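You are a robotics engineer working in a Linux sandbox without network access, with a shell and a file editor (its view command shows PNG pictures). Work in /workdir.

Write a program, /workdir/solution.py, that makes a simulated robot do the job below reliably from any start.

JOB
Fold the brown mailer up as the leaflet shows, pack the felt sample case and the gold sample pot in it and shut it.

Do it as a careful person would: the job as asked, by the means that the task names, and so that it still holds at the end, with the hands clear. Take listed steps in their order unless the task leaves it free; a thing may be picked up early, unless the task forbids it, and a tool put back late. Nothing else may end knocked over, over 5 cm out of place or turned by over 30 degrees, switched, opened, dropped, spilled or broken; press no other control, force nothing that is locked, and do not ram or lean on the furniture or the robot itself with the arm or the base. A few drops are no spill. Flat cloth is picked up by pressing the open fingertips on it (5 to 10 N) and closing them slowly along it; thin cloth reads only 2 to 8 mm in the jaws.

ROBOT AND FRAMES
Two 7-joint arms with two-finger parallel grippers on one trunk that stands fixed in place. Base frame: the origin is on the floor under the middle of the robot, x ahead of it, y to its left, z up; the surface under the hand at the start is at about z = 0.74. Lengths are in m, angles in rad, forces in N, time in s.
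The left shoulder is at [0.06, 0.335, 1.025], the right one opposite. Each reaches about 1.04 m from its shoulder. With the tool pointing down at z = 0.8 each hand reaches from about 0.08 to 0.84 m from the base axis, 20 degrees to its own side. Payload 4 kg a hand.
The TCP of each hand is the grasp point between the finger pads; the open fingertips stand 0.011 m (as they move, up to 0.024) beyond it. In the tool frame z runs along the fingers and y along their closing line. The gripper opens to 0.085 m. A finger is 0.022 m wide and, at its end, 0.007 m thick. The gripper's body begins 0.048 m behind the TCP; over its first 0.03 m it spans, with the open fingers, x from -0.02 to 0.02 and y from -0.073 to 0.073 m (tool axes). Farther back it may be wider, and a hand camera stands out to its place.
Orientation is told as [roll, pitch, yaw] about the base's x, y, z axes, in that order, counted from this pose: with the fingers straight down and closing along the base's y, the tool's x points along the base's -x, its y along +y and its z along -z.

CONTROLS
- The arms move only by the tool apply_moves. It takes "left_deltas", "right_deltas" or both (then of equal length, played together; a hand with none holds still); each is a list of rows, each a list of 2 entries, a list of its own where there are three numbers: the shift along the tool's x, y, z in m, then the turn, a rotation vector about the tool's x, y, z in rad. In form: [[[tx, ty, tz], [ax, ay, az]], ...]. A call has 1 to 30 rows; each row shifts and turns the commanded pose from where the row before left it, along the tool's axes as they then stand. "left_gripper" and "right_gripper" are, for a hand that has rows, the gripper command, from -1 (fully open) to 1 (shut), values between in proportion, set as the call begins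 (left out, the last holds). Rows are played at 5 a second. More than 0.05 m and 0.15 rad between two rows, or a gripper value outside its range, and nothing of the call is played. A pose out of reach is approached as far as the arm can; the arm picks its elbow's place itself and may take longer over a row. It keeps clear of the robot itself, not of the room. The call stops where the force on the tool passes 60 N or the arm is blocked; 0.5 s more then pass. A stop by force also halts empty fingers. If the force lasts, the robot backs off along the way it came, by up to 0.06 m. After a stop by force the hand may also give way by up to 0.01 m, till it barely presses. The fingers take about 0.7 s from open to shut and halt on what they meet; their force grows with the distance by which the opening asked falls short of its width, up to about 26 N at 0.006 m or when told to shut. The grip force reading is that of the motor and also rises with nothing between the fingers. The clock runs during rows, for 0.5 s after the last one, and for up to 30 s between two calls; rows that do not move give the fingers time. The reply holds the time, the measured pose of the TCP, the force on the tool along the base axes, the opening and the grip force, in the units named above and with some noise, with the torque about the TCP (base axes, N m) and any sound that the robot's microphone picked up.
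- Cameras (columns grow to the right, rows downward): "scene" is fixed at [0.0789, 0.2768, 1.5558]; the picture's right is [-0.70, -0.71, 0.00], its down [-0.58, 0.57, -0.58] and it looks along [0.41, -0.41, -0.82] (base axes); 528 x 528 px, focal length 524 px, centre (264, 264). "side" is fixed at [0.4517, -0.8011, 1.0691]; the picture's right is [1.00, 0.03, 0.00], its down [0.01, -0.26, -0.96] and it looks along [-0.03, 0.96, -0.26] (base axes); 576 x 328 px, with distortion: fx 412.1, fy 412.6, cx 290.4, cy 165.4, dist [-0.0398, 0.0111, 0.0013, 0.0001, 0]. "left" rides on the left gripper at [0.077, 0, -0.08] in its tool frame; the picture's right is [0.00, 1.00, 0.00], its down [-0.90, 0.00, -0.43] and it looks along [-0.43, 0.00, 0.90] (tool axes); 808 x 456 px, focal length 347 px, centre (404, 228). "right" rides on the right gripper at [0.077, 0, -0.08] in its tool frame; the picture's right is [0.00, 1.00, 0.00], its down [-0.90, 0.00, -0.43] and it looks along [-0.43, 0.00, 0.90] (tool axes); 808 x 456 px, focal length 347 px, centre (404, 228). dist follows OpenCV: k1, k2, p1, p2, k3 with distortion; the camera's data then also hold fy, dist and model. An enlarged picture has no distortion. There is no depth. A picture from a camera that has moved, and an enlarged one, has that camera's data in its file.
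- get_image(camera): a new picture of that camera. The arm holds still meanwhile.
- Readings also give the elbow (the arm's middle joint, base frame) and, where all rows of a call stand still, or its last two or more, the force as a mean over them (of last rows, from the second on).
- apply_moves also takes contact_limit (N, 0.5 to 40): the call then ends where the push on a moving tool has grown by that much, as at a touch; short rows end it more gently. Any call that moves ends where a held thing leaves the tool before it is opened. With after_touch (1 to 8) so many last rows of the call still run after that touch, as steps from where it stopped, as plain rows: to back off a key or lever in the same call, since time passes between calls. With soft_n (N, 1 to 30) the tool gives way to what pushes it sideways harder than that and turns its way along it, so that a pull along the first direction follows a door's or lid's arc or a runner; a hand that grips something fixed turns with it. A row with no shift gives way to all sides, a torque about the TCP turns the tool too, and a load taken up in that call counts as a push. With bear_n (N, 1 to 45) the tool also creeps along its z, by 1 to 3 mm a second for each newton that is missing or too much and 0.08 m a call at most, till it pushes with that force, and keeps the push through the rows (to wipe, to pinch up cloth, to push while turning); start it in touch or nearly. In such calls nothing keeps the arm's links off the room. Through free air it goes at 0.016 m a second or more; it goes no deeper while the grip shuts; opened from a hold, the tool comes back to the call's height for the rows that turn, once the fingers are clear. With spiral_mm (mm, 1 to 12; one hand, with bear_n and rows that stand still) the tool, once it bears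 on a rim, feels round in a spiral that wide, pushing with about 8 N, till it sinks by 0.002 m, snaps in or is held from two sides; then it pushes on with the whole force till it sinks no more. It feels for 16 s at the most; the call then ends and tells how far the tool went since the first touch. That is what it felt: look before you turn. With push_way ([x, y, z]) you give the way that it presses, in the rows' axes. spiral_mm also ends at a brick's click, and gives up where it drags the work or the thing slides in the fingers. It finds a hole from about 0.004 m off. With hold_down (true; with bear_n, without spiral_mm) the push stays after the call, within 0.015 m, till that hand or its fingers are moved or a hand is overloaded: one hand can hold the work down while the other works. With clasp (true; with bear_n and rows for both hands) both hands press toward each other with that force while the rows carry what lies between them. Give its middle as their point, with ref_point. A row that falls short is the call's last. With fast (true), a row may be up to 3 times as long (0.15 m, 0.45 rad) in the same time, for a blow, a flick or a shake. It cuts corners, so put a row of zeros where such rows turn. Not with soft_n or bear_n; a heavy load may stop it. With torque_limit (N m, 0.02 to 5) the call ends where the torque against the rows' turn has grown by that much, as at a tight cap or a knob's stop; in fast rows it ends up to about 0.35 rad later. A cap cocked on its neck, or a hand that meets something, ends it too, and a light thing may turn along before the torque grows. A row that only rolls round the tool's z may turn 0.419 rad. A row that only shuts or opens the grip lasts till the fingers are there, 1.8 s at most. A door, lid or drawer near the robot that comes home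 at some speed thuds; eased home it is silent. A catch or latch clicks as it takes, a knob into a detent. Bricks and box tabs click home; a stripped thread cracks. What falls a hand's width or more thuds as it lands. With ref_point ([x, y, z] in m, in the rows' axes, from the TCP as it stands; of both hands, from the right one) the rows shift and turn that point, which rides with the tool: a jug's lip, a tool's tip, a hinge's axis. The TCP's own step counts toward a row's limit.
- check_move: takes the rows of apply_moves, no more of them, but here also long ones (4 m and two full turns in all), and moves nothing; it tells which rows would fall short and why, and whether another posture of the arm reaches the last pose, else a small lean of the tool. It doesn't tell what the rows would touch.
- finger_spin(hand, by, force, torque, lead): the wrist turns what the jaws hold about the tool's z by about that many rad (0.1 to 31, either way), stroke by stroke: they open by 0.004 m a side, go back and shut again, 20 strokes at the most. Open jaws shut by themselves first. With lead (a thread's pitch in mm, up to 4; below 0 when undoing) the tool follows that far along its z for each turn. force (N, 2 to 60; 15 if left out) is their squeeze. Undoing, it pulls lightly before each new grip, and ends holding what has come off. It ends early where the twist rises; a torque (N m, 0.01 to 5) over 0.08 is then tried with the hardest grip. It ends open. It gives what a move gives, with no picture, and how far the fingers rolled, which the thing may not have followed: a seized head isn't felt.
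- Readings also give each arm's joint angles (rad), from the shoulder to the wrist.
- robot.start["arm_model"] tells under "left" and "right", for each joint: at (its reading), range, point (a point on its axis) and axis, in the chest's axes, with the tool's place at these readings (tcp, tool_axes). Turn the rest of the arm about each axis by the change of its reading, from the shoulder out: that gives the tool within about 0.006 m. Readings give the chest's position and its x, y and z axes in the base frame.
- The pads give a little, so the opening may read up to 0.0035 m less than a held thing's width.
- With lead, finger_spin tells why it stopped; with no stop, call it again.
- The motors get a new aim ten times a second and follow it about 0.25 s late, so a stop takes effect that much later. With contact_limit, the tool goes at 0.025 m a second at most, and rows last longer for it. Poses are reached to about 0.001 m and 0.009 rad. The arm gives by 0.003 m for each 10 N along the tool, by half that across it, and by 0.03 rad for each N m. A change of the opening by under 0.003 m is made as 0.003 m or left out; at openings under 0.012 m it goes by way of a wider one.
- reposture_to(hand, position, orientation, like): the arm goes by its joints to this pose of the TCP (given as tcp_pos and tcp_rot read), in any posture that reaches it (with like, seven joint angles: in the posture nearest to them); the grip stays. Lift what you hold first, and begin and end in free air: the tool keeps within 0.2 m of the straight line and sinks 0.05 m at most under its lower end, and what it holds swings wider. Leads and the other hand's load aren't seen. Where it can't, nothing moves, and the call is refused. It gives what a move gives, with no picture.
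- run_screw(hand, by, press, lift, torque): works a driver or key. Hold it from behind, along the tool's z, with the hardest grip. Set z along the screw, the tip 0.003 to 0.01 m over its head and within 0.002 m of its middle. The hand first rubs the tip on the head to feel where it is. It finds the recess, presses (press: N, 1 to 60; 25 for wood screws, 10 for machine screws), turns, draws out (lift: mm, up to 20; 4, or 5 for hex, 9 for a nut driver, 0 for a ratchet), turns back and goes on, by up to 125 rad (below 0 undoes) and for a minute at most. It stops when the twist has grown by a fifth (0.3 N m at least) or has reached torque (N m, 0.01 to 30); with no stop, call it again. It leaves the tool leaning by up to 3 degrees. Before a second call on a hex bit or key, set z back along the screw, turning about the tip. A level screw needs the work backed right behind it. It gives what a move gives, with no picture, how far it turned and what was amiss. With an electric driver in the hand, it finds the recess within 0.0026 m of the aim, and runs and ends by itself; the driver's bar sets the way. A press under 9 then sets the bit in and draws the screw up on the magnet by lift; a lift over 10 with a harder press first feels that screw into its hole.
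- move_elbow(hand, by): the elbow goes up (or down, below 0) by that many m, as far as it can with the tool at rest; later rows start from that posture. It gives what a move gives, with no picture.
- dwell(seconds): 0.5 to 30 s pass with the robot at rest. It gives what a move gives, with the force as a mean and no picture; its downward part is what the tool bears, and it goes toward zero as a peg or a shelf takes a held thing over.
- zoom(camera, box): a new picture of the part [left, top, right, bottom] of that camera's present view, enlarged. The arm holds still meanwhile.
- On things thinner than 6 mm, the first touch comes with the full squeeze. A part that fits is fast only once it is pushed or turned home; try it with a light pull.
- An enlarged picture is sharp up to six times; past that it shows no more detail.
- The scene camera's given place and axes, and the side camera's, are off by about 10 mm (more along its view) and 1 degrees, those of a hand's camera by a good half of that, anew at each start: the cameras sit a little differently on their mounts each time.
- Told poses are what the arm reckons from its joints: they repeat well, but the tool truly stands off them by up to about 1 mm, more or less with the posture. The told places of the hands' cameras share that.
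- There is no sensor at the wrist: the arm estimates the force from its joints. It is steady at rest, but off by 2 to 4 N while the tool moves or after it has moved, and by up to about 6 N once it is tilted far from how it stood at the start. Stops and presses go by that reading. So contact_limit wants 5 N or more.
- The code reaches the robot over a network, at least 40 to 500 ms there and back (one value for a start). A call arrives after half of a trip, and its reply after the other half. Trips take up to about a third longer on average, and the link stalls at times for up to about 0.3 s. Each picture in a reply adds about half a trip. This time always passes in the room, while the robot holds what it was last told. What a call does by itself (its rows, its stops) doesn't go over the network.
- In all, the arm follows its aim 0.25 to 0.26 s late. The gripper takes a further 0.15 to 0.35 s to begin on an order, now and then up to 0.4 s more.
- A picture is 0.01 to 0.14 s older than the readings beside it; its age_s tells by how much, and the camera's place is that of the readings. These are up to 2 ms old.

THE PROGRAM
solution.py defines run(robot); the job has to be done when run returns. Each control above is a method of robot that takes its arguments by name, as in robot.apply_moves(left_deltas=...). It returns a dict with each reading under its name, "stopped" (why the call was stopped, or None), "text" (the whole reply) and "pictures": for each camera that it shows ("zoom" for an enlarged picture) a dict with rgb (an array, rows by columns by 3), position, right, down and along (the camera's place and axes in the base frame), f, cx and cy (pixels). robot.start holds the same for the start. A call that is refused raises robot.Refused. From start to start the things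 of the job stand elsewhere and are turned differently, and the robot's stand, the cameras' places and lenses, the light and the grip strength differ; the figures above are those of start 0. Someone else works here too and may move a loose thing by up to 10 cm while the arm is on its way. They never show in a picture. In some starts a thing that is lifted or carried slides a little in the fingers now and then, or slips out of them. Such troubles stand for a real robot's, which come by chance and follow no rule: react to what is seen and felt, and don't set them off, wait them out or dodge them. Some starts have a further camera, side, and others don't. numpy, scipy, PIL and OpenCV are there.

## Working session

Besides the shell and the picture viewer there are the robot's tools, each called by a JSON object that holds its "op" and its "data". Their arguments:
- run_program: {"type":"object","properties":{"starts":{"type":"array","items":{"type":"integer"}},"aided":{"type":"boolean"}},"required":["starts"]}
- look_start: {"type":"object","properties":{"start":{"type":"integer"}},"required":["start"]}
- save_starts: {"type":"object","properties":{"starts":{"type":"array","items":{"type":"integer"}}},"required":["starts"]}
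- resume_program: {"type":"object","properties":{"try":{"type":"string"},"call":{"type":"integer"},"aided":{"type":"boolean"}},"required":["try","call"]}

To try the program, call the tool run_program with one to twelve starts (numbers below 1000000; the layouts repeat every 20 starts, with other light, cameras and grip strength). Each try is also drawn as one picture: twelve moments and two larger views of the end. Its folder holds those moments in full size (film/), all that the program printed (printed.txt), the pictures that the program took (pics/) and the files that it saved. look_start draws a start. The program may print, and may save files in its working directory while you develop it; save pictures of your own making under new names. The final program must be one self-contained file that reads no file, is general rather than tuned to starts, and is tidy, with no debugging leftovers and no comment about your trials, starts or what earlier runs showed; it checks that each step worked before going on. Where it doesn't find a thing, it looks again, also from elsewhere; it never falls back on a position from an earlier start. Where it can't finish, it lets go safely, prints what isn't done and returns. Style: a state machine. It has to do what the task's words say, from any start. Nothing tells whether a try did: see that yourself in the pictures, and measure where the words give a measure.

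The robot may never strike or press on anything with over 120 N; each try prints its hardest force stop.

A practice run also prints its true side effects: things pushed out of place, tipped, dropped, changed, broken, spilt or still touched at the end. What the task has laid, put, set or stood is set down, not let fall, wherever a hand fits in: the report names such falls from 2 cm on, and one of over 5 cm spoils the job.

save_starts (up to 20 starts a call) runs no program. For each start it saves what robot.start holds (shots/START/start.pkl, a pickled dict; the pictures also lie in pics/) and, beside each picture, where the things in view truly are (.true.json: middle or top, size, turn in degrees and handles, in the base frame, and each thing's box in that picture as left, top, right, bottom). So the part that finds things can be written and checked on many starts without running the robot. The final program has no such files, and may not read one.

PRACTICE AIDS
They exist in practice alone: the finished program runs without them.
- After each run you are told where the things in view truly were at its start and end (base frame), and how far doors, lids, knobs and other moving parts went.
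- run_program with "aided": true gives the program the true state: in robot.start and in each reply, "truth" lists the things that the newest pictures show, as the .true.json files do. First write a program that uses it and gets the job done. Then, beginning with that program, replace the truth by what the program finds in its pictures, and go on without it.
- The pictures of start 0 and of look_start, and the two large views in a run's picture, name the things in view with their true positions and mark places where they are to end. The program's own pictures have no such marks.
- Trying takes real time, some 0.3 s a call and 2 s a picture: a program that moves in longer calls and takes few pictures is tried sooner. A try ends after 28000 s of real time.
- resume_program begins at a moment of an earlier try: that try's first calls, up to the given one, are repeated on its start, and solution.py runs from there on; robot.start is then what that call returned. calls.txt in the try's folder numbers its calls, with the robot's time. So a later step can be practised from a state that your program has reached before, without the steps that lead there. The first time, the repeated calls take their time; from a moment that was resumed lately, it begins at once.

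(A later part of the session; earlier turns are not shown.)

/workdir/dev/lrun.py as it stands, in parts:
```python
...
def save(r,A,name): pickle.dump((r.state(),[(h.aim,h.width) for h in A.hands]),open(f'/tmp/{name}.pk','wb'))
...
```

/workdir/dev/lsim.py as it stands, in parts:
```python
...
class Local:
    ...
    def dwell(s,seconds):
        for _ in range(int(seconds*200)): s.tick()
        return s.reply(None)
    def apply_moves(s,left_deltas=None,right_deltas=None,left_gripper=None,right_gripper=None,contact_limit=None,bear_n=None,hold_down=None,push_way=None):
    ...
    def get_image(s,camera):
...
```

View /workdir/runs/059_start506/film.png

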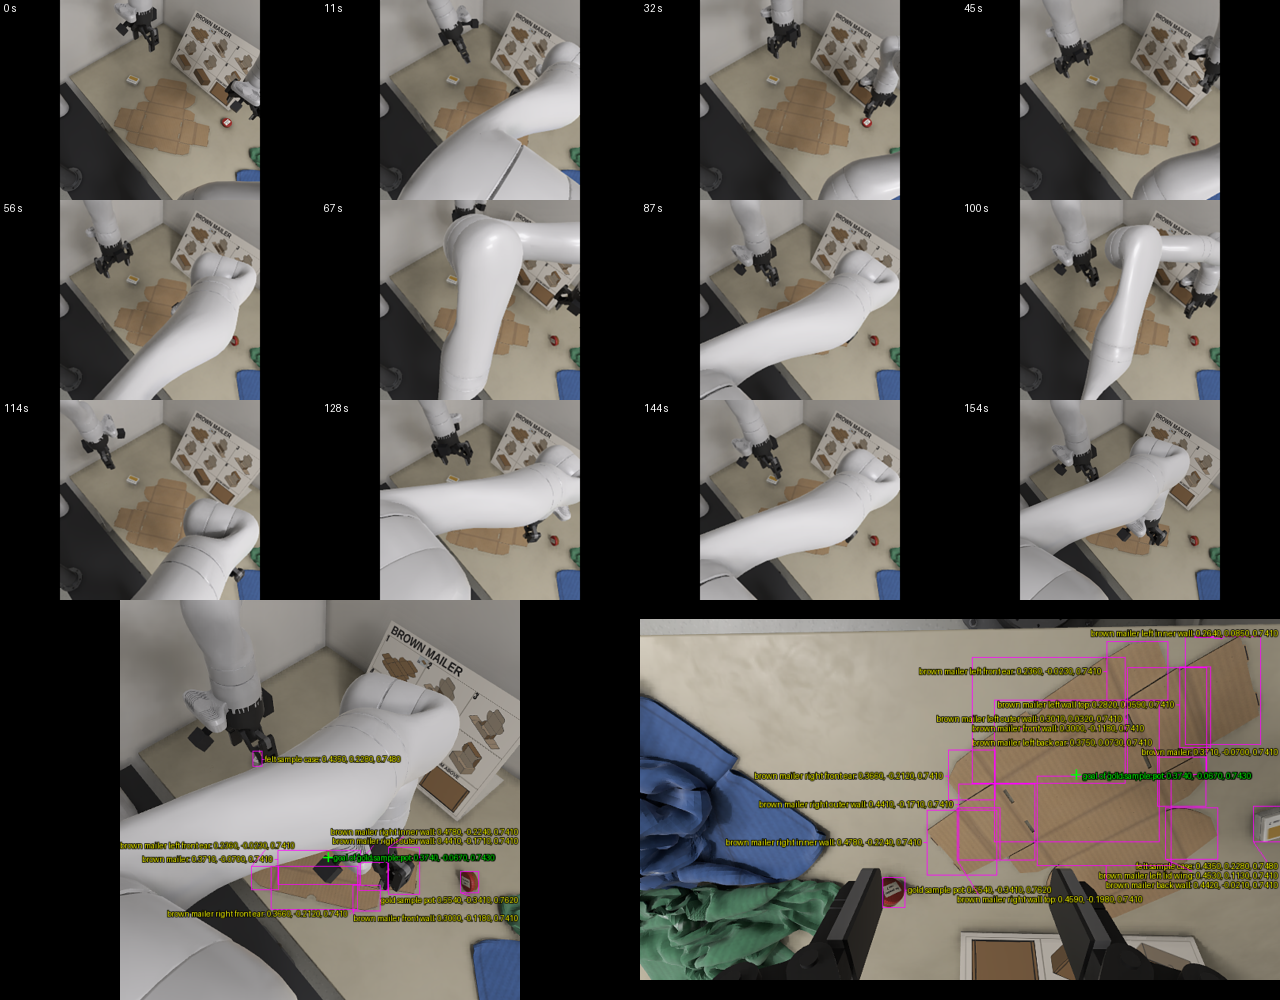

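```bash
cd /workdir; sed -n 18,36p runs/059_start506/calls.txt | cut -c1-260; cat dev/motion.py
```

```text
18 19.1 s get_image
19 32.1 s apply_moves
20 32.3 s get_image
21 33.7 s apply_moves
22 35.8 s apply_moves
23 38.5 s apply_moves
24 39.7 s apply_moves
25 39.9 s get_image
26 40.1 s zoom
27 41.5 s apply_moves
28 43.3 s apply_moves
29 44.8 s apply_moves
30 47.2 s apply_moves
31 50.5 s apply_moves
32 50.6 s get_image
33 52.4 s apply_moves
34 53.3 s apply_moves
35 55.8 s apply_moves
36 58.5 s apply_moves
import re
from functools import cached_property

import cv2
import numpy as np
from scipy.optimize import least_squares
from scipy.spatial.transform import Rotation

FINGERS_DOWN = np.diag([-1.0, 1.0, -1.0])
TABLE, OPEN = 740.0, 85.0
STIFFNESS = 2.1
ROLL = 18.0
ELBOW_IN = [1.1, 0.3, 0.7, 2.2, -0.3, 0.6]               # the left arm's joints with its elbow away from the room's wall
ELBOW_OUT, ELBOW_STOP = 355, 408                          # the y from which that elbow is raised, and at which it stops
SLANT, ELBOW_UP = 23, 290                                 # a hand that leans out this far draws it along: it is raised sooner
LAST_JOINT = 2.44                                         # with the hand's camera toward the robot


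class Trouble(Exception):
    """A step did not go as it should."""


def sin(a):
    return np.sin(np.radians(a))


def cos(a):
    return np.cos(np.radians(a))


def turn(vector_deg):
    return Rotation.from_rotvec(np.array(vector_deg, float), degrees=True).as_matrix()


def leaning(lean):
    """The rotation that tips an upright hand's wrist toward +x and +y by these angles."""
    return turn([-lean[1], lean[0], 0])


def tip_length(width):
    """How far the fingertips stand beyond the TCP at this opening."""
    return np.sqrt(57.5 ** 2 - (37 - (85.4 - width) / 2) ** 2) - 33


def tool_axes(pose):
    """A pose is x, y, z (mm), the bearing of the hand's camera and the hand's lean (degrees)."""
    return leaning(pose[4:6]) @ turn([0, 0, pose[3] + 180]) @ FINGERS_DOWN


def spin_and_lean(axes):
    """Splits a rotation into a turn about the vertical and a lean (degrees)."""
    up = axes[:, 2]
    lean = up[:2] * np.degrees(np.arctan2(np.hypot(*up[:2]), up[2])) / max(np.hypot(*up[:2]), 1e-9)
    level = leaning(lean).T @ axes
    return np.degrees(np.arctan2(level[1, 0], level[0, 0])), lean


class Frame:
    """A level frame on the table: origin (mm, base frame) and heading of its x axis."""

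    def __init__(self, x, y, z, yaw):
        self.origin, self.yaw, self.pose = np.array([x, y, z], float), yaw, np.array([x, y, yaw], float)
        self.axes = turn([0, 0, yaw])

    def world(self, points):
        return self.origin + np.asarray(points, float) @ self.axes.T

    def local(self, points):
        return (np.asarray(points, float) - self.origin) @ self.axes


def table_frame(pose):
    return Frame(pose[0], pose[1], TABLE, pose[2])


def square_frame(x, y):
    """A frame whose x axis points to the robot's right and whose y axis points away from it."""
    return Frame(x, y, TABLE, -90)


class Hand:
    """One gripper. Its moves are written for the right hand; the left one mirrors them."""

    def __init__(self, name):
        self.name, self.side = name, 1 if name == "right" else -1
        self.aim = np.array([0, 0, 0, -180.0, 0, 0])
        self.pose, self.force, self.joints = self.aim.copy(), np.zeros(3), np.zeros(7)
        self.width = self.opening = OPEN

    def read(self, reply):
        spin, lean = spin_and_lean(Rotation.from_euler("xyz", reply[self.name + "_tcp_rot"]).as_matrix())
        spin += 360 * round((self.aim[3] - spin + 180) / 360) - 180
        self.pose = np.array([*np.array(reply[self.name + "_tcp_pos"]) * 1000, spin, *lean])
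        self.force = np.array(reply[self.name + "_ft_force"])
        self.opening = reply[self.name + "_gripper_width"] * 1000
        self.joints = np.array(reply[self.name + "_joint angles"])

    def last_joint(self):
        """About where the last joint stands at the commanded spin, in the wrist's usual posture."""
        return LAST_JOINT + self.side * np.radians(self.aim[3] + 180)

    def flipped(self):
        return abs(self.joints[4]) > 1.6

    def place(self, frame, at, spin, lean=(0, 0), ref=(0, 0, 0), width=None):
        """The pose that puts the point `ref` (from between the fingertips, hand upright) at `at`."""
        flip = np.array([self.side, 1, 1])
        lean = np.array(lean) * flip[:2]
        spin = spin if self.side > 0 else -180 - spin
        reach = np.array(ref) * flip - [0, 0, tip_length(self.width if width is None else width)]
        tcp = frame.world(np.array(at) * flip - leaning(lean) @ reach)
        return np.array([*tcp, spin + frame.yaw, *(frame.axes[:2, :2] @ lean)])

    def shifted(self, x=0, y=0, z=0):
        return self.aim + [x, y, z, 0, 0, 0]

    def spin_in(self, frame):
        spin = self.aim[3] - frame.yaw
        return spin if self.side > 0 else -180 - spin

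    def tip_in(self, frame):
        return frame.local(self.aim[:3] + tip_length(self.width) * tool_axes(self.aim)[:, 2]) * [self.side, 1, 1]

    def pads(self):
        """The corners of the two finger pads, with a margin."""
        half, tip = self.opening / 2, tip_length(min(self.opening, OPEN))
        corners = np.array([(x, half + y, tip + z) for x in (-13, 13) for y in (-2.5, 10) for z in (3, -42)])
        return [self.pose[:3] + corners * (1, k, 1) @ tool_axes(self.pose).T for k in (1, -1)]

    def pinches(self):
        return self.width == 0 and self.opening > 1.3

    def drawn_back(self, by):
        return self.shifted(*(-by * tool_axes(self.aim)[:, 2]))


class Arms:
    """Plays paths of poses as rows and keeps track of what was commanded."""

    def __init__(self, robot):
        self.robot, self.clicks = robot, 0
        self.left, self.right = Hand("left"), Hand("right")
        self.hands = self.left, self.right
        self.take(robot.start if "left_tcp_pos" in robot.start else robot.dwell(seconds=0.5))
        for hand in self.hands:
            hand.aim, hand.width = hand.pose, min(hand.opening, OPEN)
            hand.aim[3] += 360 * hand.side * round((hand.joints[6] - hand.last_joint()) / (2 * np.pi))

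    def other(self, hand):
        return self.left if hand is self.right else self.right

    def take(self, reply):
        self.reply, self.elbow = reply, reply["left_elbow"][1] * 1000
        self.clicks += sum(line.count("click") for line in reply["text"].splitlines() if line.startswith("heard"))
        for hand in self.hands:
            hand.read(reply)

    @staticmethod
    def steps(start, poses, step, swing):
        path = []
        for pose in poses:
            change = pose - start
            angle = Rotation.from_matrix(tool_axes(start).T @ tool_axes(pose)).magnitude()
            angle = max(np.degrees(angle), abs(change[3]) + 0.3 * np.hypot(*change[4:]))
            only_rolls = not change[[0, 1, 2, 4, 5]].any()
            n = int(max(np.linalg.norm(change[:3]) / step, angle / (ROLL if only_rolls else swing))) + 1
            path += [start + change * (i + 1) / n for i in range(n)]
            start = pose
        return path

    def move(self, paths, widths=None, step=45.0, swing=7.5, **options):
        """paths: hand -> pose or poses; widths: hand -> opening, set as the move begins.
        Tells whether it went all the way. The left elbow is watched: with a straight wrist it swings out fast."""
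        widths = dict(widths or {})
        paths = {**{hand: hand.aim for hand in widths}, **paths}
        if not paths:
            return True
        paths = {h: self.steps(h.aim, np.reshape(p, (-1, 6)), step, swing) for h, p in paths.items()}
        count = max(len(path) for path in paths.values())
        for hand, width in widths.items():
            count = max(count, 1 + int(abs(width - hand.width) / 25))
        for path in paths.values():
            path += [path[-1]] * (count - len(path))
        elbow, watched = self.elbow, self.left in paths and not options
        done = min(count, self.safe_rows(paths[self.left]) if watched else 30)
        stop, text = self.play({hand: path[:done] for hand, path in paths.items()}, widths, options)
        short = [hand for hand in paths if f"{hand.name} hand out of reach" in text]
        for hand in self.hands if stop else short:
            miss, hand.aim = abs(hand.pose - hand.aim), hand.pose.copy()
            if not stop and miss.max() > 4:
                raise Trouble(f"the {hand.name} hand does not reach")
        if stop and "left the tool" in stop:
            done = int(re.search(r"stopped in row (\d+)", text).group(1)) - 1
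        elif stop and "contact_limit" in options and "passed its limit" not in stop and "blocked" not in stop:
            return False
        elif stop:
            raise Trouble(stop)
        if watched and self.elbow > max(ELBOW_UP if self.left.aim[5] > SLANT else ELBOW_OUT, elbow + 2):
            self.raise_elbow()
            if self.elbow > max(ELBOW_STOP, elbow + 2):
                raise Trouble("the left elbow gets too far out")
        return done == count or self.move({h: path[done:] for h, path in paths.items()}, None, step + 0.01, swing + 0.01, **options)

    def safe_rows(self, path):
        """How many rows the left hand may go before its elbow is looked at again."""
        rate = np.interp(abs(self.left.joints[5]), (0.6, 1.1), (22, 12))
        upright = next((k for k, pose in enumerate(path) if pose[5] > SLANT), 30)
        return int(np.clip((ELBOW_STOP - self.elbow) / rate, 2, min(upright + 4, 30)))

    def play(self, paths, widths, options):
        """One call. Gives why it was stopped, if it was, and its reply."""
        call = dict(options)
        for hand, path in paths.items():
            call[hand.name + "_deltas"] = [
                [(tool_axes(a).T @ (b - a)[:3] / 1000).tolist(), Rotation.from_matrix(tool_axes(a).T @ tool_axes(b)).as_rotvec().tolist()]
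                for a, b in zip([hand.aim] + path, path)]
        for hand, width in widths.items():
            call[hand.name + "_gripper"] = float(np.clip(1 - 2 * width / OPEN, -1, 1))
        reply = self.robot.apply_moves(**call)
        for hand, path in paths.items():
            hand.aim, hand.width = path[-1], widths.get(hand, hand.width)
        self.take(reply)
        return reply["stopped"], reply["text"]

    def touch(self, hand, depth=20.0, limit=6.0):
        """Lowers the hand till it touches; tells whether it did."""
        return not self.move({hand: hand.shifted(z=-depth)}, step=3.0, contact_limit=limit)

    def bear(self, hand, force):
        """Presses straight down with this force, and keeps it up. The arm gives more across the tool than along it."""
        way = tool_axes(hand.aim).T @ [0, 0, -1] * [2, 2, 1]
        self.move({hand: [hand.aim] * 3}, bear_n=force, hold_down=True, push_way=(way / np.linalg.norm(way)).tolist())

    def press_to(self, hand, goal, limit=47.0):
        """Makes up for the arm's give till the hand is at the goal or pushes with the limit."""
        for _ in range(5):
            miss = (goal - hand.pose)[:3]
            room = (limit - np.linalg.norm(hand.force)) / STIFFNESS
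            size = np.linalg.norm(miss)
            if size < 1.2 or room < 1.5:
                break
            self.move({hand: hand.shifted(*(miss * min(1.4, room / size)))}, step=4)
        return np.linalg.norm((goal - hand.pose)[:3])

    def ease_off(self, hand, by=35.0):
        """Takes a pressing hand up into free air, where its readings tell its commanded pose again."""
        self.travel({hand: hand.shifted(z=by)}, step=15)

    def travel(self, paths, widths=None, **options):
        """A move that ends in free air, where the readings tell the commanded pose again."""
        goals = {hand: np.reshape(poses, (-1, 6))[-1] for hand, poses in paths.items()}
        self.move(paths, widths, **options)
        for _ in range(2):
            missed = {hand: goal for hand, goal in goals.items() if np.linalg.norm((hand.pose - goal)[:3]) > 1.8}
            if not missed:
                return True
            for hand in missed:
                hand.aim = hand.pose.copy()
            self.move(missed)
        return all(np.linalg.norm((hand.pose - goal)[:3]) < 4 for hand, goal in goals.items())

    def reposture(self, hand):
        """Turns a flipped wrist back and, where the spin allows it, swings the left elbow inward."""
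        tuck = hand is self.left and hand.last_joint() < 1.2
        like = [*(ELBOW_IN if tuck else [*hand.joints[:4], 0, 0.5]), np.clip(hand.last_joint(), -2.8, 2.8)]
        self.take(self.robot.reposture_to(hand=hand.name, position=self.reply[hand.name + "_tcp_pos"],
                                          orientation=self.reply[hand.name + "_tcp_rot"], like=[float(q) for q in like]))
        hand.aim = hand.pose.copy()

    def raise_elbow(self):
        """Raises the left elbow as far as it goes, which keeps it off that wall where it can't swing in."""
        self.take(self.robot.move_elbow(hand="left", by=0.15))
```

```bash
cd /workdir; python -c "
from PIL import Image
r='runs/059_start506/pics/'
a=Image.open(r+'024_right.png').convert('RGB'); b=Image.open(r+'039_right.png').convert('RGB')
im=Image.new('RGB',(808,912)); im.paste(a,(0,0)); im.paste(b,(0,456)); im.save('/tmp/a.png')"
```

```text
(no output)
```

View /tmp/a.png

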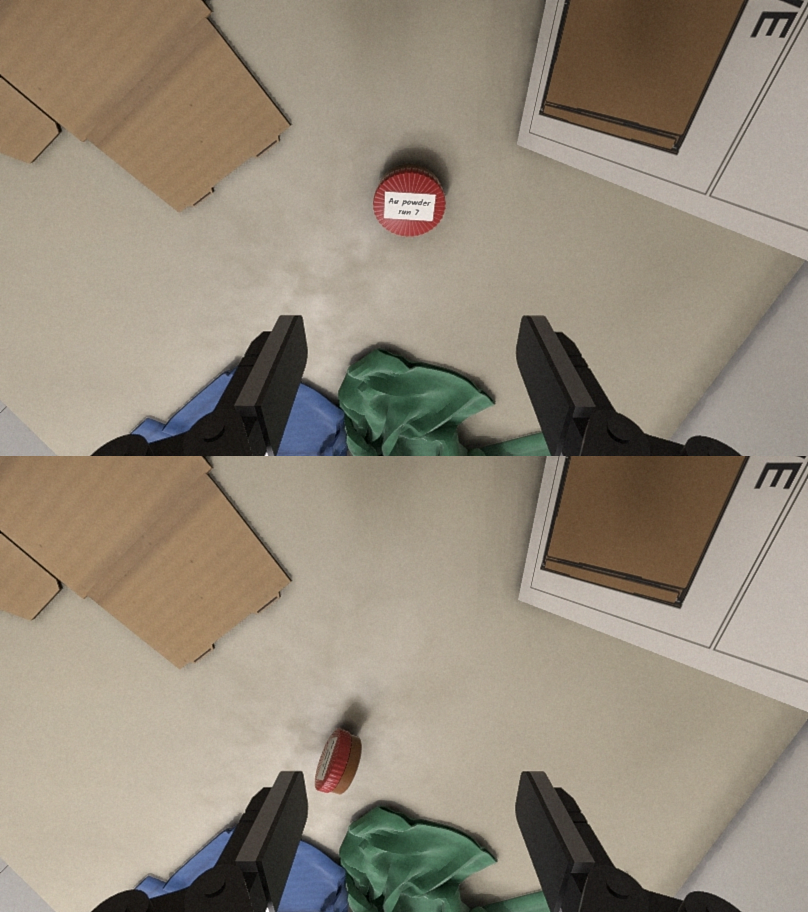

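```bash
cd /workdir; cp solution.py /tmp/sol_dev.py; cat > solution.py <<'E'
import numpy as np
def show(tag,r,robot):
    p=robot.get_image(camera='right')
    t=[x for x in p.get('truth',[]) if 'pot' in x['name']]
    print(tag,r['time'],r['right_tcp_pos'],r['right_tcp_rot'],r['right_gripper_width'],r['right_ft_force'],[(x['centre'],x['yaw'],x.get('tilt')) for x in t],r.get('stopped'),[l for l in r['text'].split('\n') if l.startswith(('heard','stopped'))])
def run(robot):
    show('start',robot.start,robot)
    Z=[[0,0,0],[0,0,0]]
    r=robot.apply_moves(right_deltas=[Z]*4,right_gripper=1.0); show('shut',r,robot)
    r=robot.apply_moves(right_deltas=[[[0,0,-0.0045],[0,0,0]]]*2); show('lift',r,robot)
    r=robot.dwell(seconds=1); show('dwell',r,robot)
E
grep -n -B6 -A3 TROUBLE runs/059_start508/log.txt | bash /tmp/lg
```

```text
128-    spot case True [455.5 -26.8  20.8] [456. -28. 751.] -159.0 0
129-11  sample case #374 t593 [459 -54] -89.0 0 tuck4 L[-1,2,0]w76 R[2,0,1]w0 E288 q6 [0.5 0.3]
130-  # 379 repost l E 289 [ 0.7  0.2  0.2  2.3 -0.3  0.3 -0.2]
131-    see #382 True 1 [-0.5  0.8 -0. ] n235 e0.9 b0.000 d0.2 0.4s
132-    spot  pot True [ 340.8 -318.8    0. ] [ 342. -320.  748.] 13.0 0
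133-    spot  pot True [ 341.5 -319.6    0. ] [ 342. -320.  748.] 13.0 0
134:TROUBLE the gold sample pot is not in the fingers
135-trouble    #391 t619 [459 -54] -89.0 0 tuck4 L[0,2,1]w76 R[0,1,-1]w0 E290 q6 [0.3 0.3]
136-    q [ 0.7  0.2  0.2  2.3 -0.3  0.3 -0.2] [-0.3  0.6 -0.7  2.4  1.1  0.6  0.3]
137-    see #402 True 1 [-0.3  0.8  0. ] n233 e1.0 b0.001 d0.2 0.9s
```

{"op": "resume_program", "data": {"try": "059_start506", "call": 22, "aided": true}}

```text
start 506: the program ran to its end; ended at 42 s after 7 calls; force stops 0; side effects: none; picture: runs/060_start506/film.png
truly, at the start (base frame, m): brown mailer middle [0.371, -0.07, 0.741], turned -55.0 degrees; felt sample case middle [0.435, 0.228, 0.748], turned -68.0 degrees; brown mailer inside top [0.374, -0.067, 0.743], turned -55.0 degrees; gold sample pot middle [0.604, -0.263, 0.748], turned -4.0 degrees; brown mailer right inner wall middle [0.478, -0.224, 0.741], turned to 0.0 degrees (shut 90.0, open 0.0); brown mailer right wall top middle [0.459, -0.198, 0.741], turned to 0.0 degrees (shut 90.0, open 0.0); brown mailer right outer wall middle [0.441, -0.171, 0.741], turned to -0.0 degrees (shut 90.0, open 0.0); brown mailer right back ear middle [0.506, -0.116, 0.741], turned to 0.0 degrees (shut 90.0, open 0.0); brown mailer right front ear middle [0.366, -0.212, 0.741], turned to -0.0 degrees (shut 90.0, open 0.0); brown mailer left lid wing middle [0.453, 0.113, 0.741], turned to 0.0 degrees (shut 90.0, open 0.0); brown mailer right lid wing middle [0.571, -0.058, 0.741], turned to 0.0 degrees (shut 90.0, open 0.0); brown mailer left back ear middle [0.375, 0.073, 0.741], turned to 0.0 degrees (shut 90.0, open 0.0); brown mailer lid middle [0.511, 0.027, 0.741], turned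 to -0.0 degrees (shut 90.0, open 0.0); brown mailer back wall middle [0.442, -0.021, 0.741], turned to -0.0 degrees (shut 90.0, open 0.0); brown mailer tuck flap middle [0.578, 0.073, 0.741], turned to -0.0 degrees (shut 90.0, open 0.0); brown mailer left outer wall middle [0.301, 0.032, 0.741], turned to -0.0 degrees (shut 90.0, open 0.0)
truly, at the end (base frame, m): brown mailer middle [0.371, -0.07, 0.741], turned -55.0 degrees; felt sample case middle [0.435, 0.228, 0.748], turned -68.0 degrees; brown mailer inside top [0.374, -0.067, 0.743], turned -55.0 degrees; gold sample pot middle [0.589, -0.286, 0.762], turned 1.0 degrees; brown mailer right inner wall middle [0.478, -0.224, 0.741], turned to 0.0 degrees (shut 90.0, open 0.0); brown mailer right wall top middle [0.459, -0.198, 0.741], turned to 0.0 degrees (shut 90.0, open 0.0); brown mailer right back ear middle [0.506, -0.116, 0.741], turned to 0.0 degrees (shut 90.0, open 0.0); brown mailer right outer wall middle [0.441, -0.171, 0.741], turned to -0.0 degrees (shut 90.0, open 0.0); brown mailer right lid wing middle [0.571, -0.058, 0.741], turned to 0.0 degrees (shut 90.0, open 0.0); brown mailer right front ear middle [0.366, -0.212, 0.741], turned to -0.0 degrees (shut 90.0, open 0.0); brown mailer left lid wing middle [0.453, 0.113, 0.741], turned to 0.0 degrees (shut 90.0, open 0.0); mailer leaflet middle [0.769, -0.021, 0.873], turned -92.0 degrees; brown mailer back wall middle [0.442, -0.021, 0.741], turned to -0.0 degrees (shut 90.0, open 0.0); brown mailer left back ear middle [0.375, 0.073, 0.741], turned to 0.0 degrees (shut 90.0, open 0.0); brown mailer lid middle [0.511, 0.027, 0.741], turned to -0.0 degrees (shut 90.0, open 0.0); brown mailer tuck flap middle [0.578, 0.073, 0.741], turned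 to -0.0 degrees (shut 90.0, open 0.0)
truly, parts that move: brown mailer right inner wall turns from 90 (shut) to 0 (open) degrees: 0 at the start, 0 to 0 on the way, 0 at the end; brown mailer right wall top turns from 90 (shut) to 0 (open) degrees: 0 at the start, 0 to 0 on the way, 0 at the end; brown mailer right outer wall turns from 90 (shut) to 0 (open) degrees: -0 at the start, -0 to -0 on the way, -0 at the end; brown mailer right back ear turns from 90 (shut) to 0 (open) degrees: 0 at the start, 0 to 0 on the way, 0 at the end; brown mailer right front ear turns from 90 (shut) to 0 (open) degrees: -0 at the start, -0 to -0 on the way, -0 at the end; brown mailer left lid wing turns from 90 (shut) to 0 (open) degrees: 0 at the start, 0 to 0 on the way, 0 at the end; brown mailer right lid wing turns from 90 (shut) to 0 (open) degrees: 0 at the start, 0 to 0 on the way, 0 at the end; brown mailer left back ear turns from 90 (shut) to 0 (open) degrees: 0 at the start, 0 to 0 on the way, 0 at the end
start 35.8 [0.6056, -0.2611, 0.7698] [-0.005, -0.11, -1.569] 0.0768 [2.2, 0.1, 7.2] [([0.56, -0.292, 0.751], -7.0, 9)] None []
shut 38.8 [0.6052, -0.2615, 0.7675] [-0.004, -0.107, -1.569] 0.0 [1.6, -0.8, -0.2] [([0.589, -0.286, 0.762], 1.0, 83)] None []
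lift 40.1 [0.6056, -0.2605, 0.7766] [-0.002, -0.107, -1.569] 0.0 [0.8, 0.2, -0.4] [([0.589, -0.286, 0.762], 1.0, 83)] None []
dwell 42.1 [0.6055, -0.2604, 0.7763] [-0.004, -0.107, -1.569] 0.0 [1.0, 0.1, -0.7] [([0.589, -0.286, 0.762], 1.0, 83)] None []
```

```bash
cd /workdir; cat dev/sight.py
```

```text
# ---------------------------------------------------------------- seeing

def box(x0, x1, y0, y1):
    return [(x0, y0), (x1, y0), (x1, y1), (x0, y1)]


def blank_panels():
    """name -> parent, a point and the direction of the crease between them, outline when flat."""
    ear = np.array([(90, 59.5), (138, 59.5), (142, 62.5), (142, 96.3), (117.5, 110.6), (90, 112.8)])
    wing = [(82.1, 118), (88, 118), (100, 123), (117, 139), (133, 163), (133, 200), (82.1, 218.5)]
    tuck = [(79, 225), (79, 258), (73.5, 272), (60, 277.5), (-60, 277.5), (-73.5, 272), (-79, 258), (-79, 225)]
    panels = {"base": (None, (0, 0), (1, 0), box(-HALF_X, HALF_X, -HALF_Y, HALF_Y)),
              "front": ("base", (0, -HALF_Y), (-1, 0), box(-90, 90, -115.1, -HALF_Y)),
              "back": ("base", (0, HALF_Y), (1, 0), box(-90, 90, HALF_Y, 115.7)),
              "lid": ("back", (0, 115.7), (1, 0), box(-84.5, 84.5, 115.7, 225)),
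              "tuck": ("lid", (0, 225), (1, 0), tuck)}
    for side, k in ("right ", 1), ("left ", -1):
        for name, parent, crease, outline in (
                ("front ear", "front", 90, ear * (1, -1)), ("back ear", "back", 90, ear), ("wing", "lid", 82.1, wing),
                ("outer", "base", HALF_X, box(HALF_X, 152.3, -57.3, 57.3)),
                ("top", side + "outer", 152.3, box(152.3, 159.1, -53, 53)),
                ("inner", side + "top", 159.1, [(159.1, -53), (216.3, -51), (216.3, 51), (159.1, 53)]),
                ("front tab", side + "inner", 216.3, box(210, 219, -41, -19)),
                ("back tab", side + "inner", 216.3, box(210, 219, 19, 41))):
            panels[side + name] = parent, (k * crease, 0), (0, -k), np.array(outline) * (k, 1)
    return panels


PANELS = blank_panels()


def slabs(angles):
    """The corners of each panel, both faces, when the creases stand at these angles."""
    placed, corners = {None: (np.eye(3), np.zeros(3))}, []
    for name, (parent, point, axis, outline) in PANELS.items():
        axes, shift = placed[parent]
        if angles.get(name):
            point, fold = np.array([*point, CARD / 2]), turn(angles[name] * np.array([*axis, 0]))
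            axes, shift = axes @ fold, shift + axes @ (point - fold @ point)
        placed[name] = axes, shift
        corners.append(np.array([(x, y, z) for z in (0, CARD) for x, y in outline]) @ axes.T + shift)
    return corners


def sample(image, pixels, outside=np.nan):
    flat = np.float32(pixels).reshape(-1, pixels.shape[-2], 2)
    return cv2.remap(image, flat[..., 0], flat[..., 1], cv2.INTER_LINEAR, borderValue=outside).reshape(pixels.shape[:-1])


class Camera:
    """What is learnt about a hand's camera: how it sits on its mount and how it shows brown card."""

    def __init__(self):
        self.mount, self.card = np.zeros(6), None

    def learn_card(self, views):
        """Card and table fill most of the pictures, and the card is browner by a known step."""
        tints = np.concatenate([view.tint[::3, ::3][view.lit[::3, ::3]] for view in views])
        brown = tints @ [1, 0.5]
        counts, levels = np.histogram(brown, np.arange(-0.5, 0.9, 0.01))
        counts = cv2.GaussianBlur(np.float32(counts), (0, 0), 2).ravel()
        step = round(CARD_STEP / 0.01)
        level = levels[step + np.argmax(counts[step:] * counts[:-step])]
        self.card = np.median(tints[abs(brown - level) < 0.06], 0)


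class View:
    """A picture from a hand's camera. Dark parts and the hand's grey pads tell nothing."""

    def __init__(self, picture, camera, pads):
        self.camera, self.rgb = camera, picture["rgb"]
        self.position = np.array(picture["position"]) * 1000
        self.axes = np.array([picture["right"], picture["down"], picture["along"]])
        self.focal = np.array([picture["f"], picture.get("fy", picture["f"])])
        self.centre = np.array([picture["cx"], picture["cy"]]) - 0.5
        if "dist" in picture:
            lens = np.vstack([np.c_[np.diag(self.focal), self.centre], [0, 0, 1]])
            self.rgb = cv2.undistort(self.rgb, lens, np.array(picture["dist"], float))
        logs = np.log(cv2.GaussianBlur(np.float32(self.rgb), (0, 0), 1.0) + 4)
        self.light, self.tint = logs.mean(2), logs[..., :2] - logs[..., 1:]
        self.lit = (self.light > np.percentile(self.light, 70) - DARK) & (self.silhouette(pads) == 0)

    @cached_property
    def card(self):
        """1 on card, 0 on the table."""
        return np.float32(1 + (self.tint - self.camera.card) @ [1, 0.5] / CARD_STEP)

    @cached_property
    def evidence(self):
        """1 on card, -1 on the table, 0 where something else hides both."""
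        known = self.lit & (self.card > -0.5) & (self.card < 1.9)
        return np.float32(np.clip(2 * self.card - 1, -1, 1) * known)

    def forget(self):
        """Drops what was worked out from the card's colour."""
        for name in "card", "evidence":
            vars(self).pop(name, None)

    def eye(self, mount=None):
        mount = self.camera.mount if mount is None else mount
        return self.position + mount[:3] @ self.axes, turn(mount[3:]).T @ self.axes

    def project(self, points, mount=None):
        position, axes = self.eye(mount)
        seen = (points - position) @ axes.T
        return seen[..., :2] / np.maximum(seen[..., 2:], 20) * self.focal + self.centre

    def cast(self, pixels, height):
        """Where the rays through these pixels come down to this height over the table."""
        position, axes = self.eye()
        rays = np.c_[(pixels - self.centre) / self.focal, np.ones(len(pixels))] @ axes
        return (position + rays * (TABLE + height - position[2]) / np.minimum(rays[:, 2:], -0.05))[:, :2]

    def silhouette(self, solids):
        mask = np.zeros(self.light.shape, np.uint8)
        for corners in solids:
            cv2.fillConvexPoly(mask, cv2.convexHull(np.int32(self.project(corners) * 8)), 1, shift=3)
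        return mask

    def fill(self, solids):
        """How many pixels within the solids' outline belong to the table around it, and how many show card."""
        mask = cv2.erode(self.silhouette(solids), np.ones((5, 5))) > 0
        labels = cv2.connectedComponents(np.uint8((self.evidence < -0.5) | ~mask))[1]
        return np.isin(labels[mask], np.unique(labels[~mask])).sum(), (self.evidence[mask] > 0.5).sum()

    def rim(self, solids):
        """Points on the solids' joint outline: two corners and the share of the second, and the normal."""
        mask, first, rows = np.float32(self.silhouette(solids)), 0, []
        for corners in solids:
            pixels = self.project(corners)
            hull = cv2.convexHull(np.float32(pixels), returnPoints=False).ravel()
            for a, b in zip(hull, np.roll(hull, -1)):
                count = int(np.linalg.norm(corners[a] - corners[b]) / 6)
                along = (pixels[b] - pixels[a]) / (np.linalg.norm(pixels[b] - pixels[a]) + 1e-9)
                rows += [(first + a, first + b, (k + 0.5) / count, along[1], -along[0]) for k in range(count)]
            first += len(corners)
        rows = np.array(rows)
        pixels = self.project(between_corners(np.vstack(solids), rows))
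        beyond = sample(mask, pixels[:, None] + np.array([2.5, 4, 6])[:, None] * rows[:, None, 3:])
        free = (beyond < 0.1).all(1)
        return rows[free], pixels[free]

    def edges(self, pixels, normals, reach):
        """How far along each normal the card gives way to the table; nan where it doesn't."""
        offsets = np.arange(-reach - 5, reach + 6)
        lines = pixels[:, None] + offsets[:, None] * normals[:, None]
        card = np.lib.stride_tricks.sliding_window_view(sample(self.card, lines), 11, 1)
        lit = np.lib.stride_tricks.sliding_window_view(sample(np.float32(self.lit), lines), 11, 1)
        inner, outer = card[..., :3].mean(2), card[..., -3:].mean(2)
        step = (abs(inner - 1.15) < 0.5) & (abs(outer) < 0.45) & (lit[..., -3:].min(2) > 0.5)
        with np.errstate(invalid="ignore", divide="ignore"):
            shift = np.clip((card - outer[..., None]) / (inner - outer)[..., None], 0, 1).sum(2) - 5.5
        cost = np.where(step & (abs(shift) < 1), abs(shift) + abs(offsets[5:-5]), np.inf)
        best, each = cost.argmin(1), np.arange(len(pixels))
        return np.where(np.isfinite(cost[each, best]), offsets[5:-5][best] + shift[each, best], np.nan)


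def between_corners(corners, rows):
    share = rows[:, 2:3]
    return corners[rows[:, 0].astype(int)] * (1 - share) + corners[rows[:, 1].astype(int)] * share


def solids_at(pose, angles):
    frame = table_frame(pose)
    return [frame.world(corners) for corners in slabs(angles)]


def search(views, angles, middle, reach):
    """The pose (x, y, yaw), within reach of the middle one, at which the mailer covers most card."""
    spots = []
    for corners in slabs(angles):
        face = corners[len(corners) // 2:]
        for a, b in zip(face, np.roll(face, 1, 0)):
            count = int(np.linalg.norm(b - a) / 22)
            spots += [0.94 * (a + (b - a) * (k + 0.5) / count) + 0.06 * face.mean(0) for k in range(count)]
    spots = np.array(spots)
    for step in (15, 15, 6), (5, 5, 2):
        axes = [m + s * np.arange(-round(r / s), round(r / s) + 1) for m, r, s in zip(middle, reach, step)]
        shifts = np.array([(x, y, TABLE) for x in axes[0] for y in axes[1]])
        scores = []
        for yaw in axes[2]:
            points = np.float32(shifts[:, None] + spots @ turn([0, 0, yaw]).T)
            votes = np.array([sample(view.evidence, view.project(points), 0) for view in views])
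            scores.append((votes.sum(0) / (abs(votes).sum(0) + 0.5)).sum(1))
        best = np.unravel_index(np.argmax(scores), np.shape(scores))
        middle, reach = np.array([*shifts[best[1], :2], axes[2][best[0]]]), step
    return middle


def cover(views, pose, angles):
    """How many more pixels of card than of table lie within the mailer's outline."""
    solids = solids_at(pose, angles)
    return -sum(np.subtract(*view.fill(solids)) for view in views)


def gauge(views, pose, angles, unsure):
    """Tries each unsure crease through its swing. Where the pictures don't tell, it stays as expected."""
    expected, angles = angles, dict(angles)
    for name in list(unsure) * min(len(unsure), 2):
        guess = expected.get(name, 0)
        angles[name] = max((guess, *range(*SWINGS.get(name.split()[-1], (0, 111)), 10)),
                           key=lambda a: cover(views, pose, {**angles, name: a}) - 5 * abs(a - guess))
    return angles


class Fit:
    """Lays the mailer's outline on the pictures' edges. Loose creases and the mounts may be fitted too."""

    def __init__(self, views, pose, angles, loose, cameras=()):
        def unpack(v):
            mounts = v[3 + len(loose):].reshape(-1, 6)
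            return {**angles, **dict(zip(loose, v[3:]))}, dict(zip(cameras, mounts))

        def misses(v):
            creases, mounts = unpack(v)
            corners = np.vstack(solids_at(v, creases))
            return np.concatenate([(view.project(between_corners(corners, rows), mounts.get(view.camera)) * rows[:, 3:]).sum(1) - found
                                   for view, rows, found in matches])

        def costs(v):
            miss = misses(v)
            return np.r_[np.sign(miss) * scale * np.sqrt(np.log1p((miss / scale) ** 2)), (v - prior) / spread]

        prior = np.array([*pose, *(angles[name] for name in loose), *np.zeros(6 * len(cameras))], float)
        spread = np.array([50, 50, 20, *loose.values(), *MOUNT_SPREAD * len(cameras)])
        values = prior.copy()
        for reach, scale in ((24, 8), (16, 5))[:2 * bool(cameras)] + ((12, 4), (6, 2), (3, 1), (3, 1)):
            solids, matches = solids_at(values, unpack(values)[0]), []
            for view in views:
                rows, pixels = view.rim(solids)
                offset = view.edges(pixels, rows[:, 3:], reach) if len(rows) else np.zeros(0)
                good = np.isfinite(offset)
                matches.append((view, rows[good], ((pixels * rows[:, 3:]).sum(1) + offset)[good]))
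            result = least_squares(costs, values, x_scale=np.minimum(spread, 5), max_nfev=12, ftol=1e-4)
            values = result.x
            self.angles, mounts = unpack(values)
            for camera, mount in mounts.items():
                camera.mount = mount
        self.pose, self.points = values[:3], len(misses(values))
        self.error = np.sqrt(np.mean(misses(values) ** 2)) if self.points else np.inf
        self.doubt = np.sqrt(np.diag(np.linalg.inv(result.jac.T @ result.jac)))[:3]
        bare, card = np.sum([view.fill(solids_at(values, self.angles)) for view in views], 0)
        self.bare = bare / max(bare + card, 1)
        self.sound = self.points > 60 and self.bare < 0.04 and self.doubt.max() < 1.5


def patches(view, mask, height):
    """The outlines of a mask's patches that lie wholly in the picture, cast at this height."""
    mask = cv2.morphologyEx(np.uint8(mask), cv2.MORPH_OPEN, np.ones((2, 2)))
    for contour in cv2.findContours(mask, cv2.RETR_EXTERNAL, cv2.CHAIN_APPROX_NONE)[0]:
        pixels = cv2.convexHull(contour)[:, 0] - 0.5
        if len(contour) > 25 and pixels.min() > 2 and (pixels.max(0) < np.array(mask.shape[::-1]) - 3).all():
            yield np.float32(view.cast(pixels, height))


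def find_pot(view, floor=0.0):
    """The pot by its round red lid: x, y and, as it has none, a heading of 0."""
    for outline in patches(view, view.tint[..., 0] - view.camera.card[0] > 0.3, floor + 14):
        middle, sides, _ = cv2.minAreaRect(outline)
        if 38 < min(sides) < 50 and max(sides) < 58:
            return np.array([*middle, 0])


def find_case(view, floor=0.0):
    """The case by the yellow field on its white lid: x, y and the heading of its long side."""
    red, yellow = np.moveaxis(view.tint - view.camera.card, 2, 0)
    for outline in patches(view, (yellow > 0.17) & (red < 0.2) & (red > -0.15), floor + 17):
        middle, sides, angle = cv2.minAreaRect(outline)
        if abs(max(sides) - FIELD[0]) < 6 and abs(min(sides) - FIELD[1]) < 5:
            field = Frame(*middle, TABLE + floor + 17, angle + 90 * (sides[1] > sides[0]))
            strip = np.array([(x, y, 0) for x in range(-24, 25, 3) for y in range(19, 28, 2)])
            shades = [sample(view.card, view.project(field.world(strip * (1, k, 1)))[None], 0).mean() for k in (1, -1)]
            return np.array([*field.world((0, np.sign(shades[1] - shades[0]) * FIELD[2], 0))[:2], field.yaw])


def bare_table(view):
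    """The large smooth regions of the table's colour."""
    colours = cv2.GaussianBlur(np.dstack([0.5 * view.light, view.tint]), (0, 0), 1.3)
    slope = np.sqrt((cv2.Sobel(colours, -1, 1, 0) ** 2 + cv2.Sobel(colours, -1, 0, 1) ** 2).sum(2)) / 8
    smooth = cv2.morphologyEx(np.uint8(slope < max(0.012, 2 * np.percentile(slope, 35))), cv2.MORPH_OPEN, np.ones((5, 5)))
    _, labels, stats, _ = cv2.connectedComponentsWithStats(smooth & view.lit)
    return np.isin(labels, [k for k in np.flatnonzero(stats[:, 4] > 3000) if k and -0.14 < np.median(view.card[labels == k]) < 0.27])


class Chart:
    """The table from above: how far each spot is from the table's edges and from what must stay put."""
    STEP, CORNER, SIZE = 5.0, np.array([100.0, -650.0]), (160, 270)

    def __init__(self, views, mailer, things):
        self.cells = np.stack(np.indices(self.SIZE), -1) * self.STEP + self.CORNER
        points = np.dstack([self.cells, np.full(self.SIZE, TABLE)])
        free = sum(sample(np.float32(bare_table(view)), view.project(points), 0) for view in views) > 0.5
        free |= self.distance([corners[:, :2] for corners in solids_at(mailer, {})]) < 14
        for thing in things:
            free |= np.linalg.norm(self.cells - thing[:2], axis=2) < 60
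        labels = cv2.connectedComponents(cv2.medianBlur(np.uint8(free), 5))[1]
        free = labels == labels[self.index(mailer[:2])]
        self.near = np.median(self.cells[free.argmax(0)[free.any(0)], 0, 0])
        free &= self.cells[..., 0] >= self.near
        self.room = self.distance_map(np.pad(free, 1))[1:-1, 1:-1] - self.distance_map(~free)

    def distance_map(self, mask):
        return cv2.distanceTransform(np.uint8(mask), cv2.DIST_L2, 5) * self.STEP

    def distance(self, outlines):
        """How far each spot is from these convex outlines."""
        mask = np.ones(self.SIZE, np.uint8)
        for outline in outlines:
            cv2.fillConvexPoly(mask, cv2.convexHull(np.int32(np.transpose(self.index(outline)[::-1])).copy()), 0)
        return self.distance_map(mask)

    def index(self, points):
        cells = np.clip(np.round((np.asarray(points) - self.CORNER) / self.STEP), 0, np.array(self.SIZE) - 1)
        return tuple(np.moveaxis(cells.astype(int), -1, 0))

    def room_at(self, points):
        return self.room[self.index(np.asarray(points)[..., :2])]

    def places(self):
        """Where to lift the lid off the table and where to fold the rest, both square to the robot."""
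        for y in np.arange(WORK_Y, WORK_Y + 150, 5):
            ahead = np.array([[(x, y + side) for x in np.arange(500, 900, 5)] for side in range(-90, 91, 15)])
            foot = 500 + 5 * np.argmax((self.room_at(ahead) <= 0).any(0))
            x = np.clip(foot - 325, 325, 370)
            if self.near + 97 < x < self.near + 140:                # the front wall must not end at the table's edge
                x = max(self.near + 97, 300)
            first, second = square_frame(x, y), square_frame(np.clip(foot - 220, 420, 460), y)
            if self.room_at(second.world([(248, -26, 0), (248, 2, 0), (220, 55, 0), (180, 135, 0)])).min() > 5:
                break
        return first, second

    def swept(self, mailer, first, second):
        """How far each spot is from where the blank will slide and the fingers will work low down."""
        poses = [mailer + (first.pose - mailer) * [shift, shift, t] for t in np.linspace(0, 1.1, 12) for shift in (t, min(1, 2 * t))]
        outlines = [corners for pose in poses for corners in solids_at(pose, {})]
        outlines += [corners for t in (0.5, 1.15) for corners in solids_at(first.pose + t * (second.pose - first.pose), {"back": 90})]
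        for area in box(-248, 248, -26, 2), box(-180, 180, 0, 135), box(-120, 120, -135, 0), box(-205, 205, 0, 330):
            outlines.append(second.world(np.c_[area, np.zeros(4)]))
        return self.distance([outline[:, :2] for outline in outlines])

    def parking(self, swept, thing, radius, other, hand):
        """The nearest spot for a thing that is out of the way and easy to pick from."""
        reach = np.linalg.norm(self.cells - (SHOULDER[0], -hand.side * SHOULDER[1]), axis=2)
        margin = np.minimum.reduce([self.room - radius - 8, swept - radius, 660 - reach, reach - 260,
                                    np.linalg.norm(self.cells - other[:2], axis=2) - 100])
        cost = np.linalg.norm(self.cells - thing[:2], axis=2) - 40 * np.minimum(margin, 18)
        return self.cells[np.unravel_index(cost.argmin(), self.SIZE)]


SWINGS = {"ear": (-50, 91), "lid": (-20, 91), "outer": (0, 91)}
WORK_Y, SHOULDER = -55, (60, 335)
FIELD = 47.5, 18, 7
CARD_STEP, DARK = 0.205, 0.9
MOUNT_SPREAD = [6, 6, 16, 0.7, 0.7, 0.7]
```

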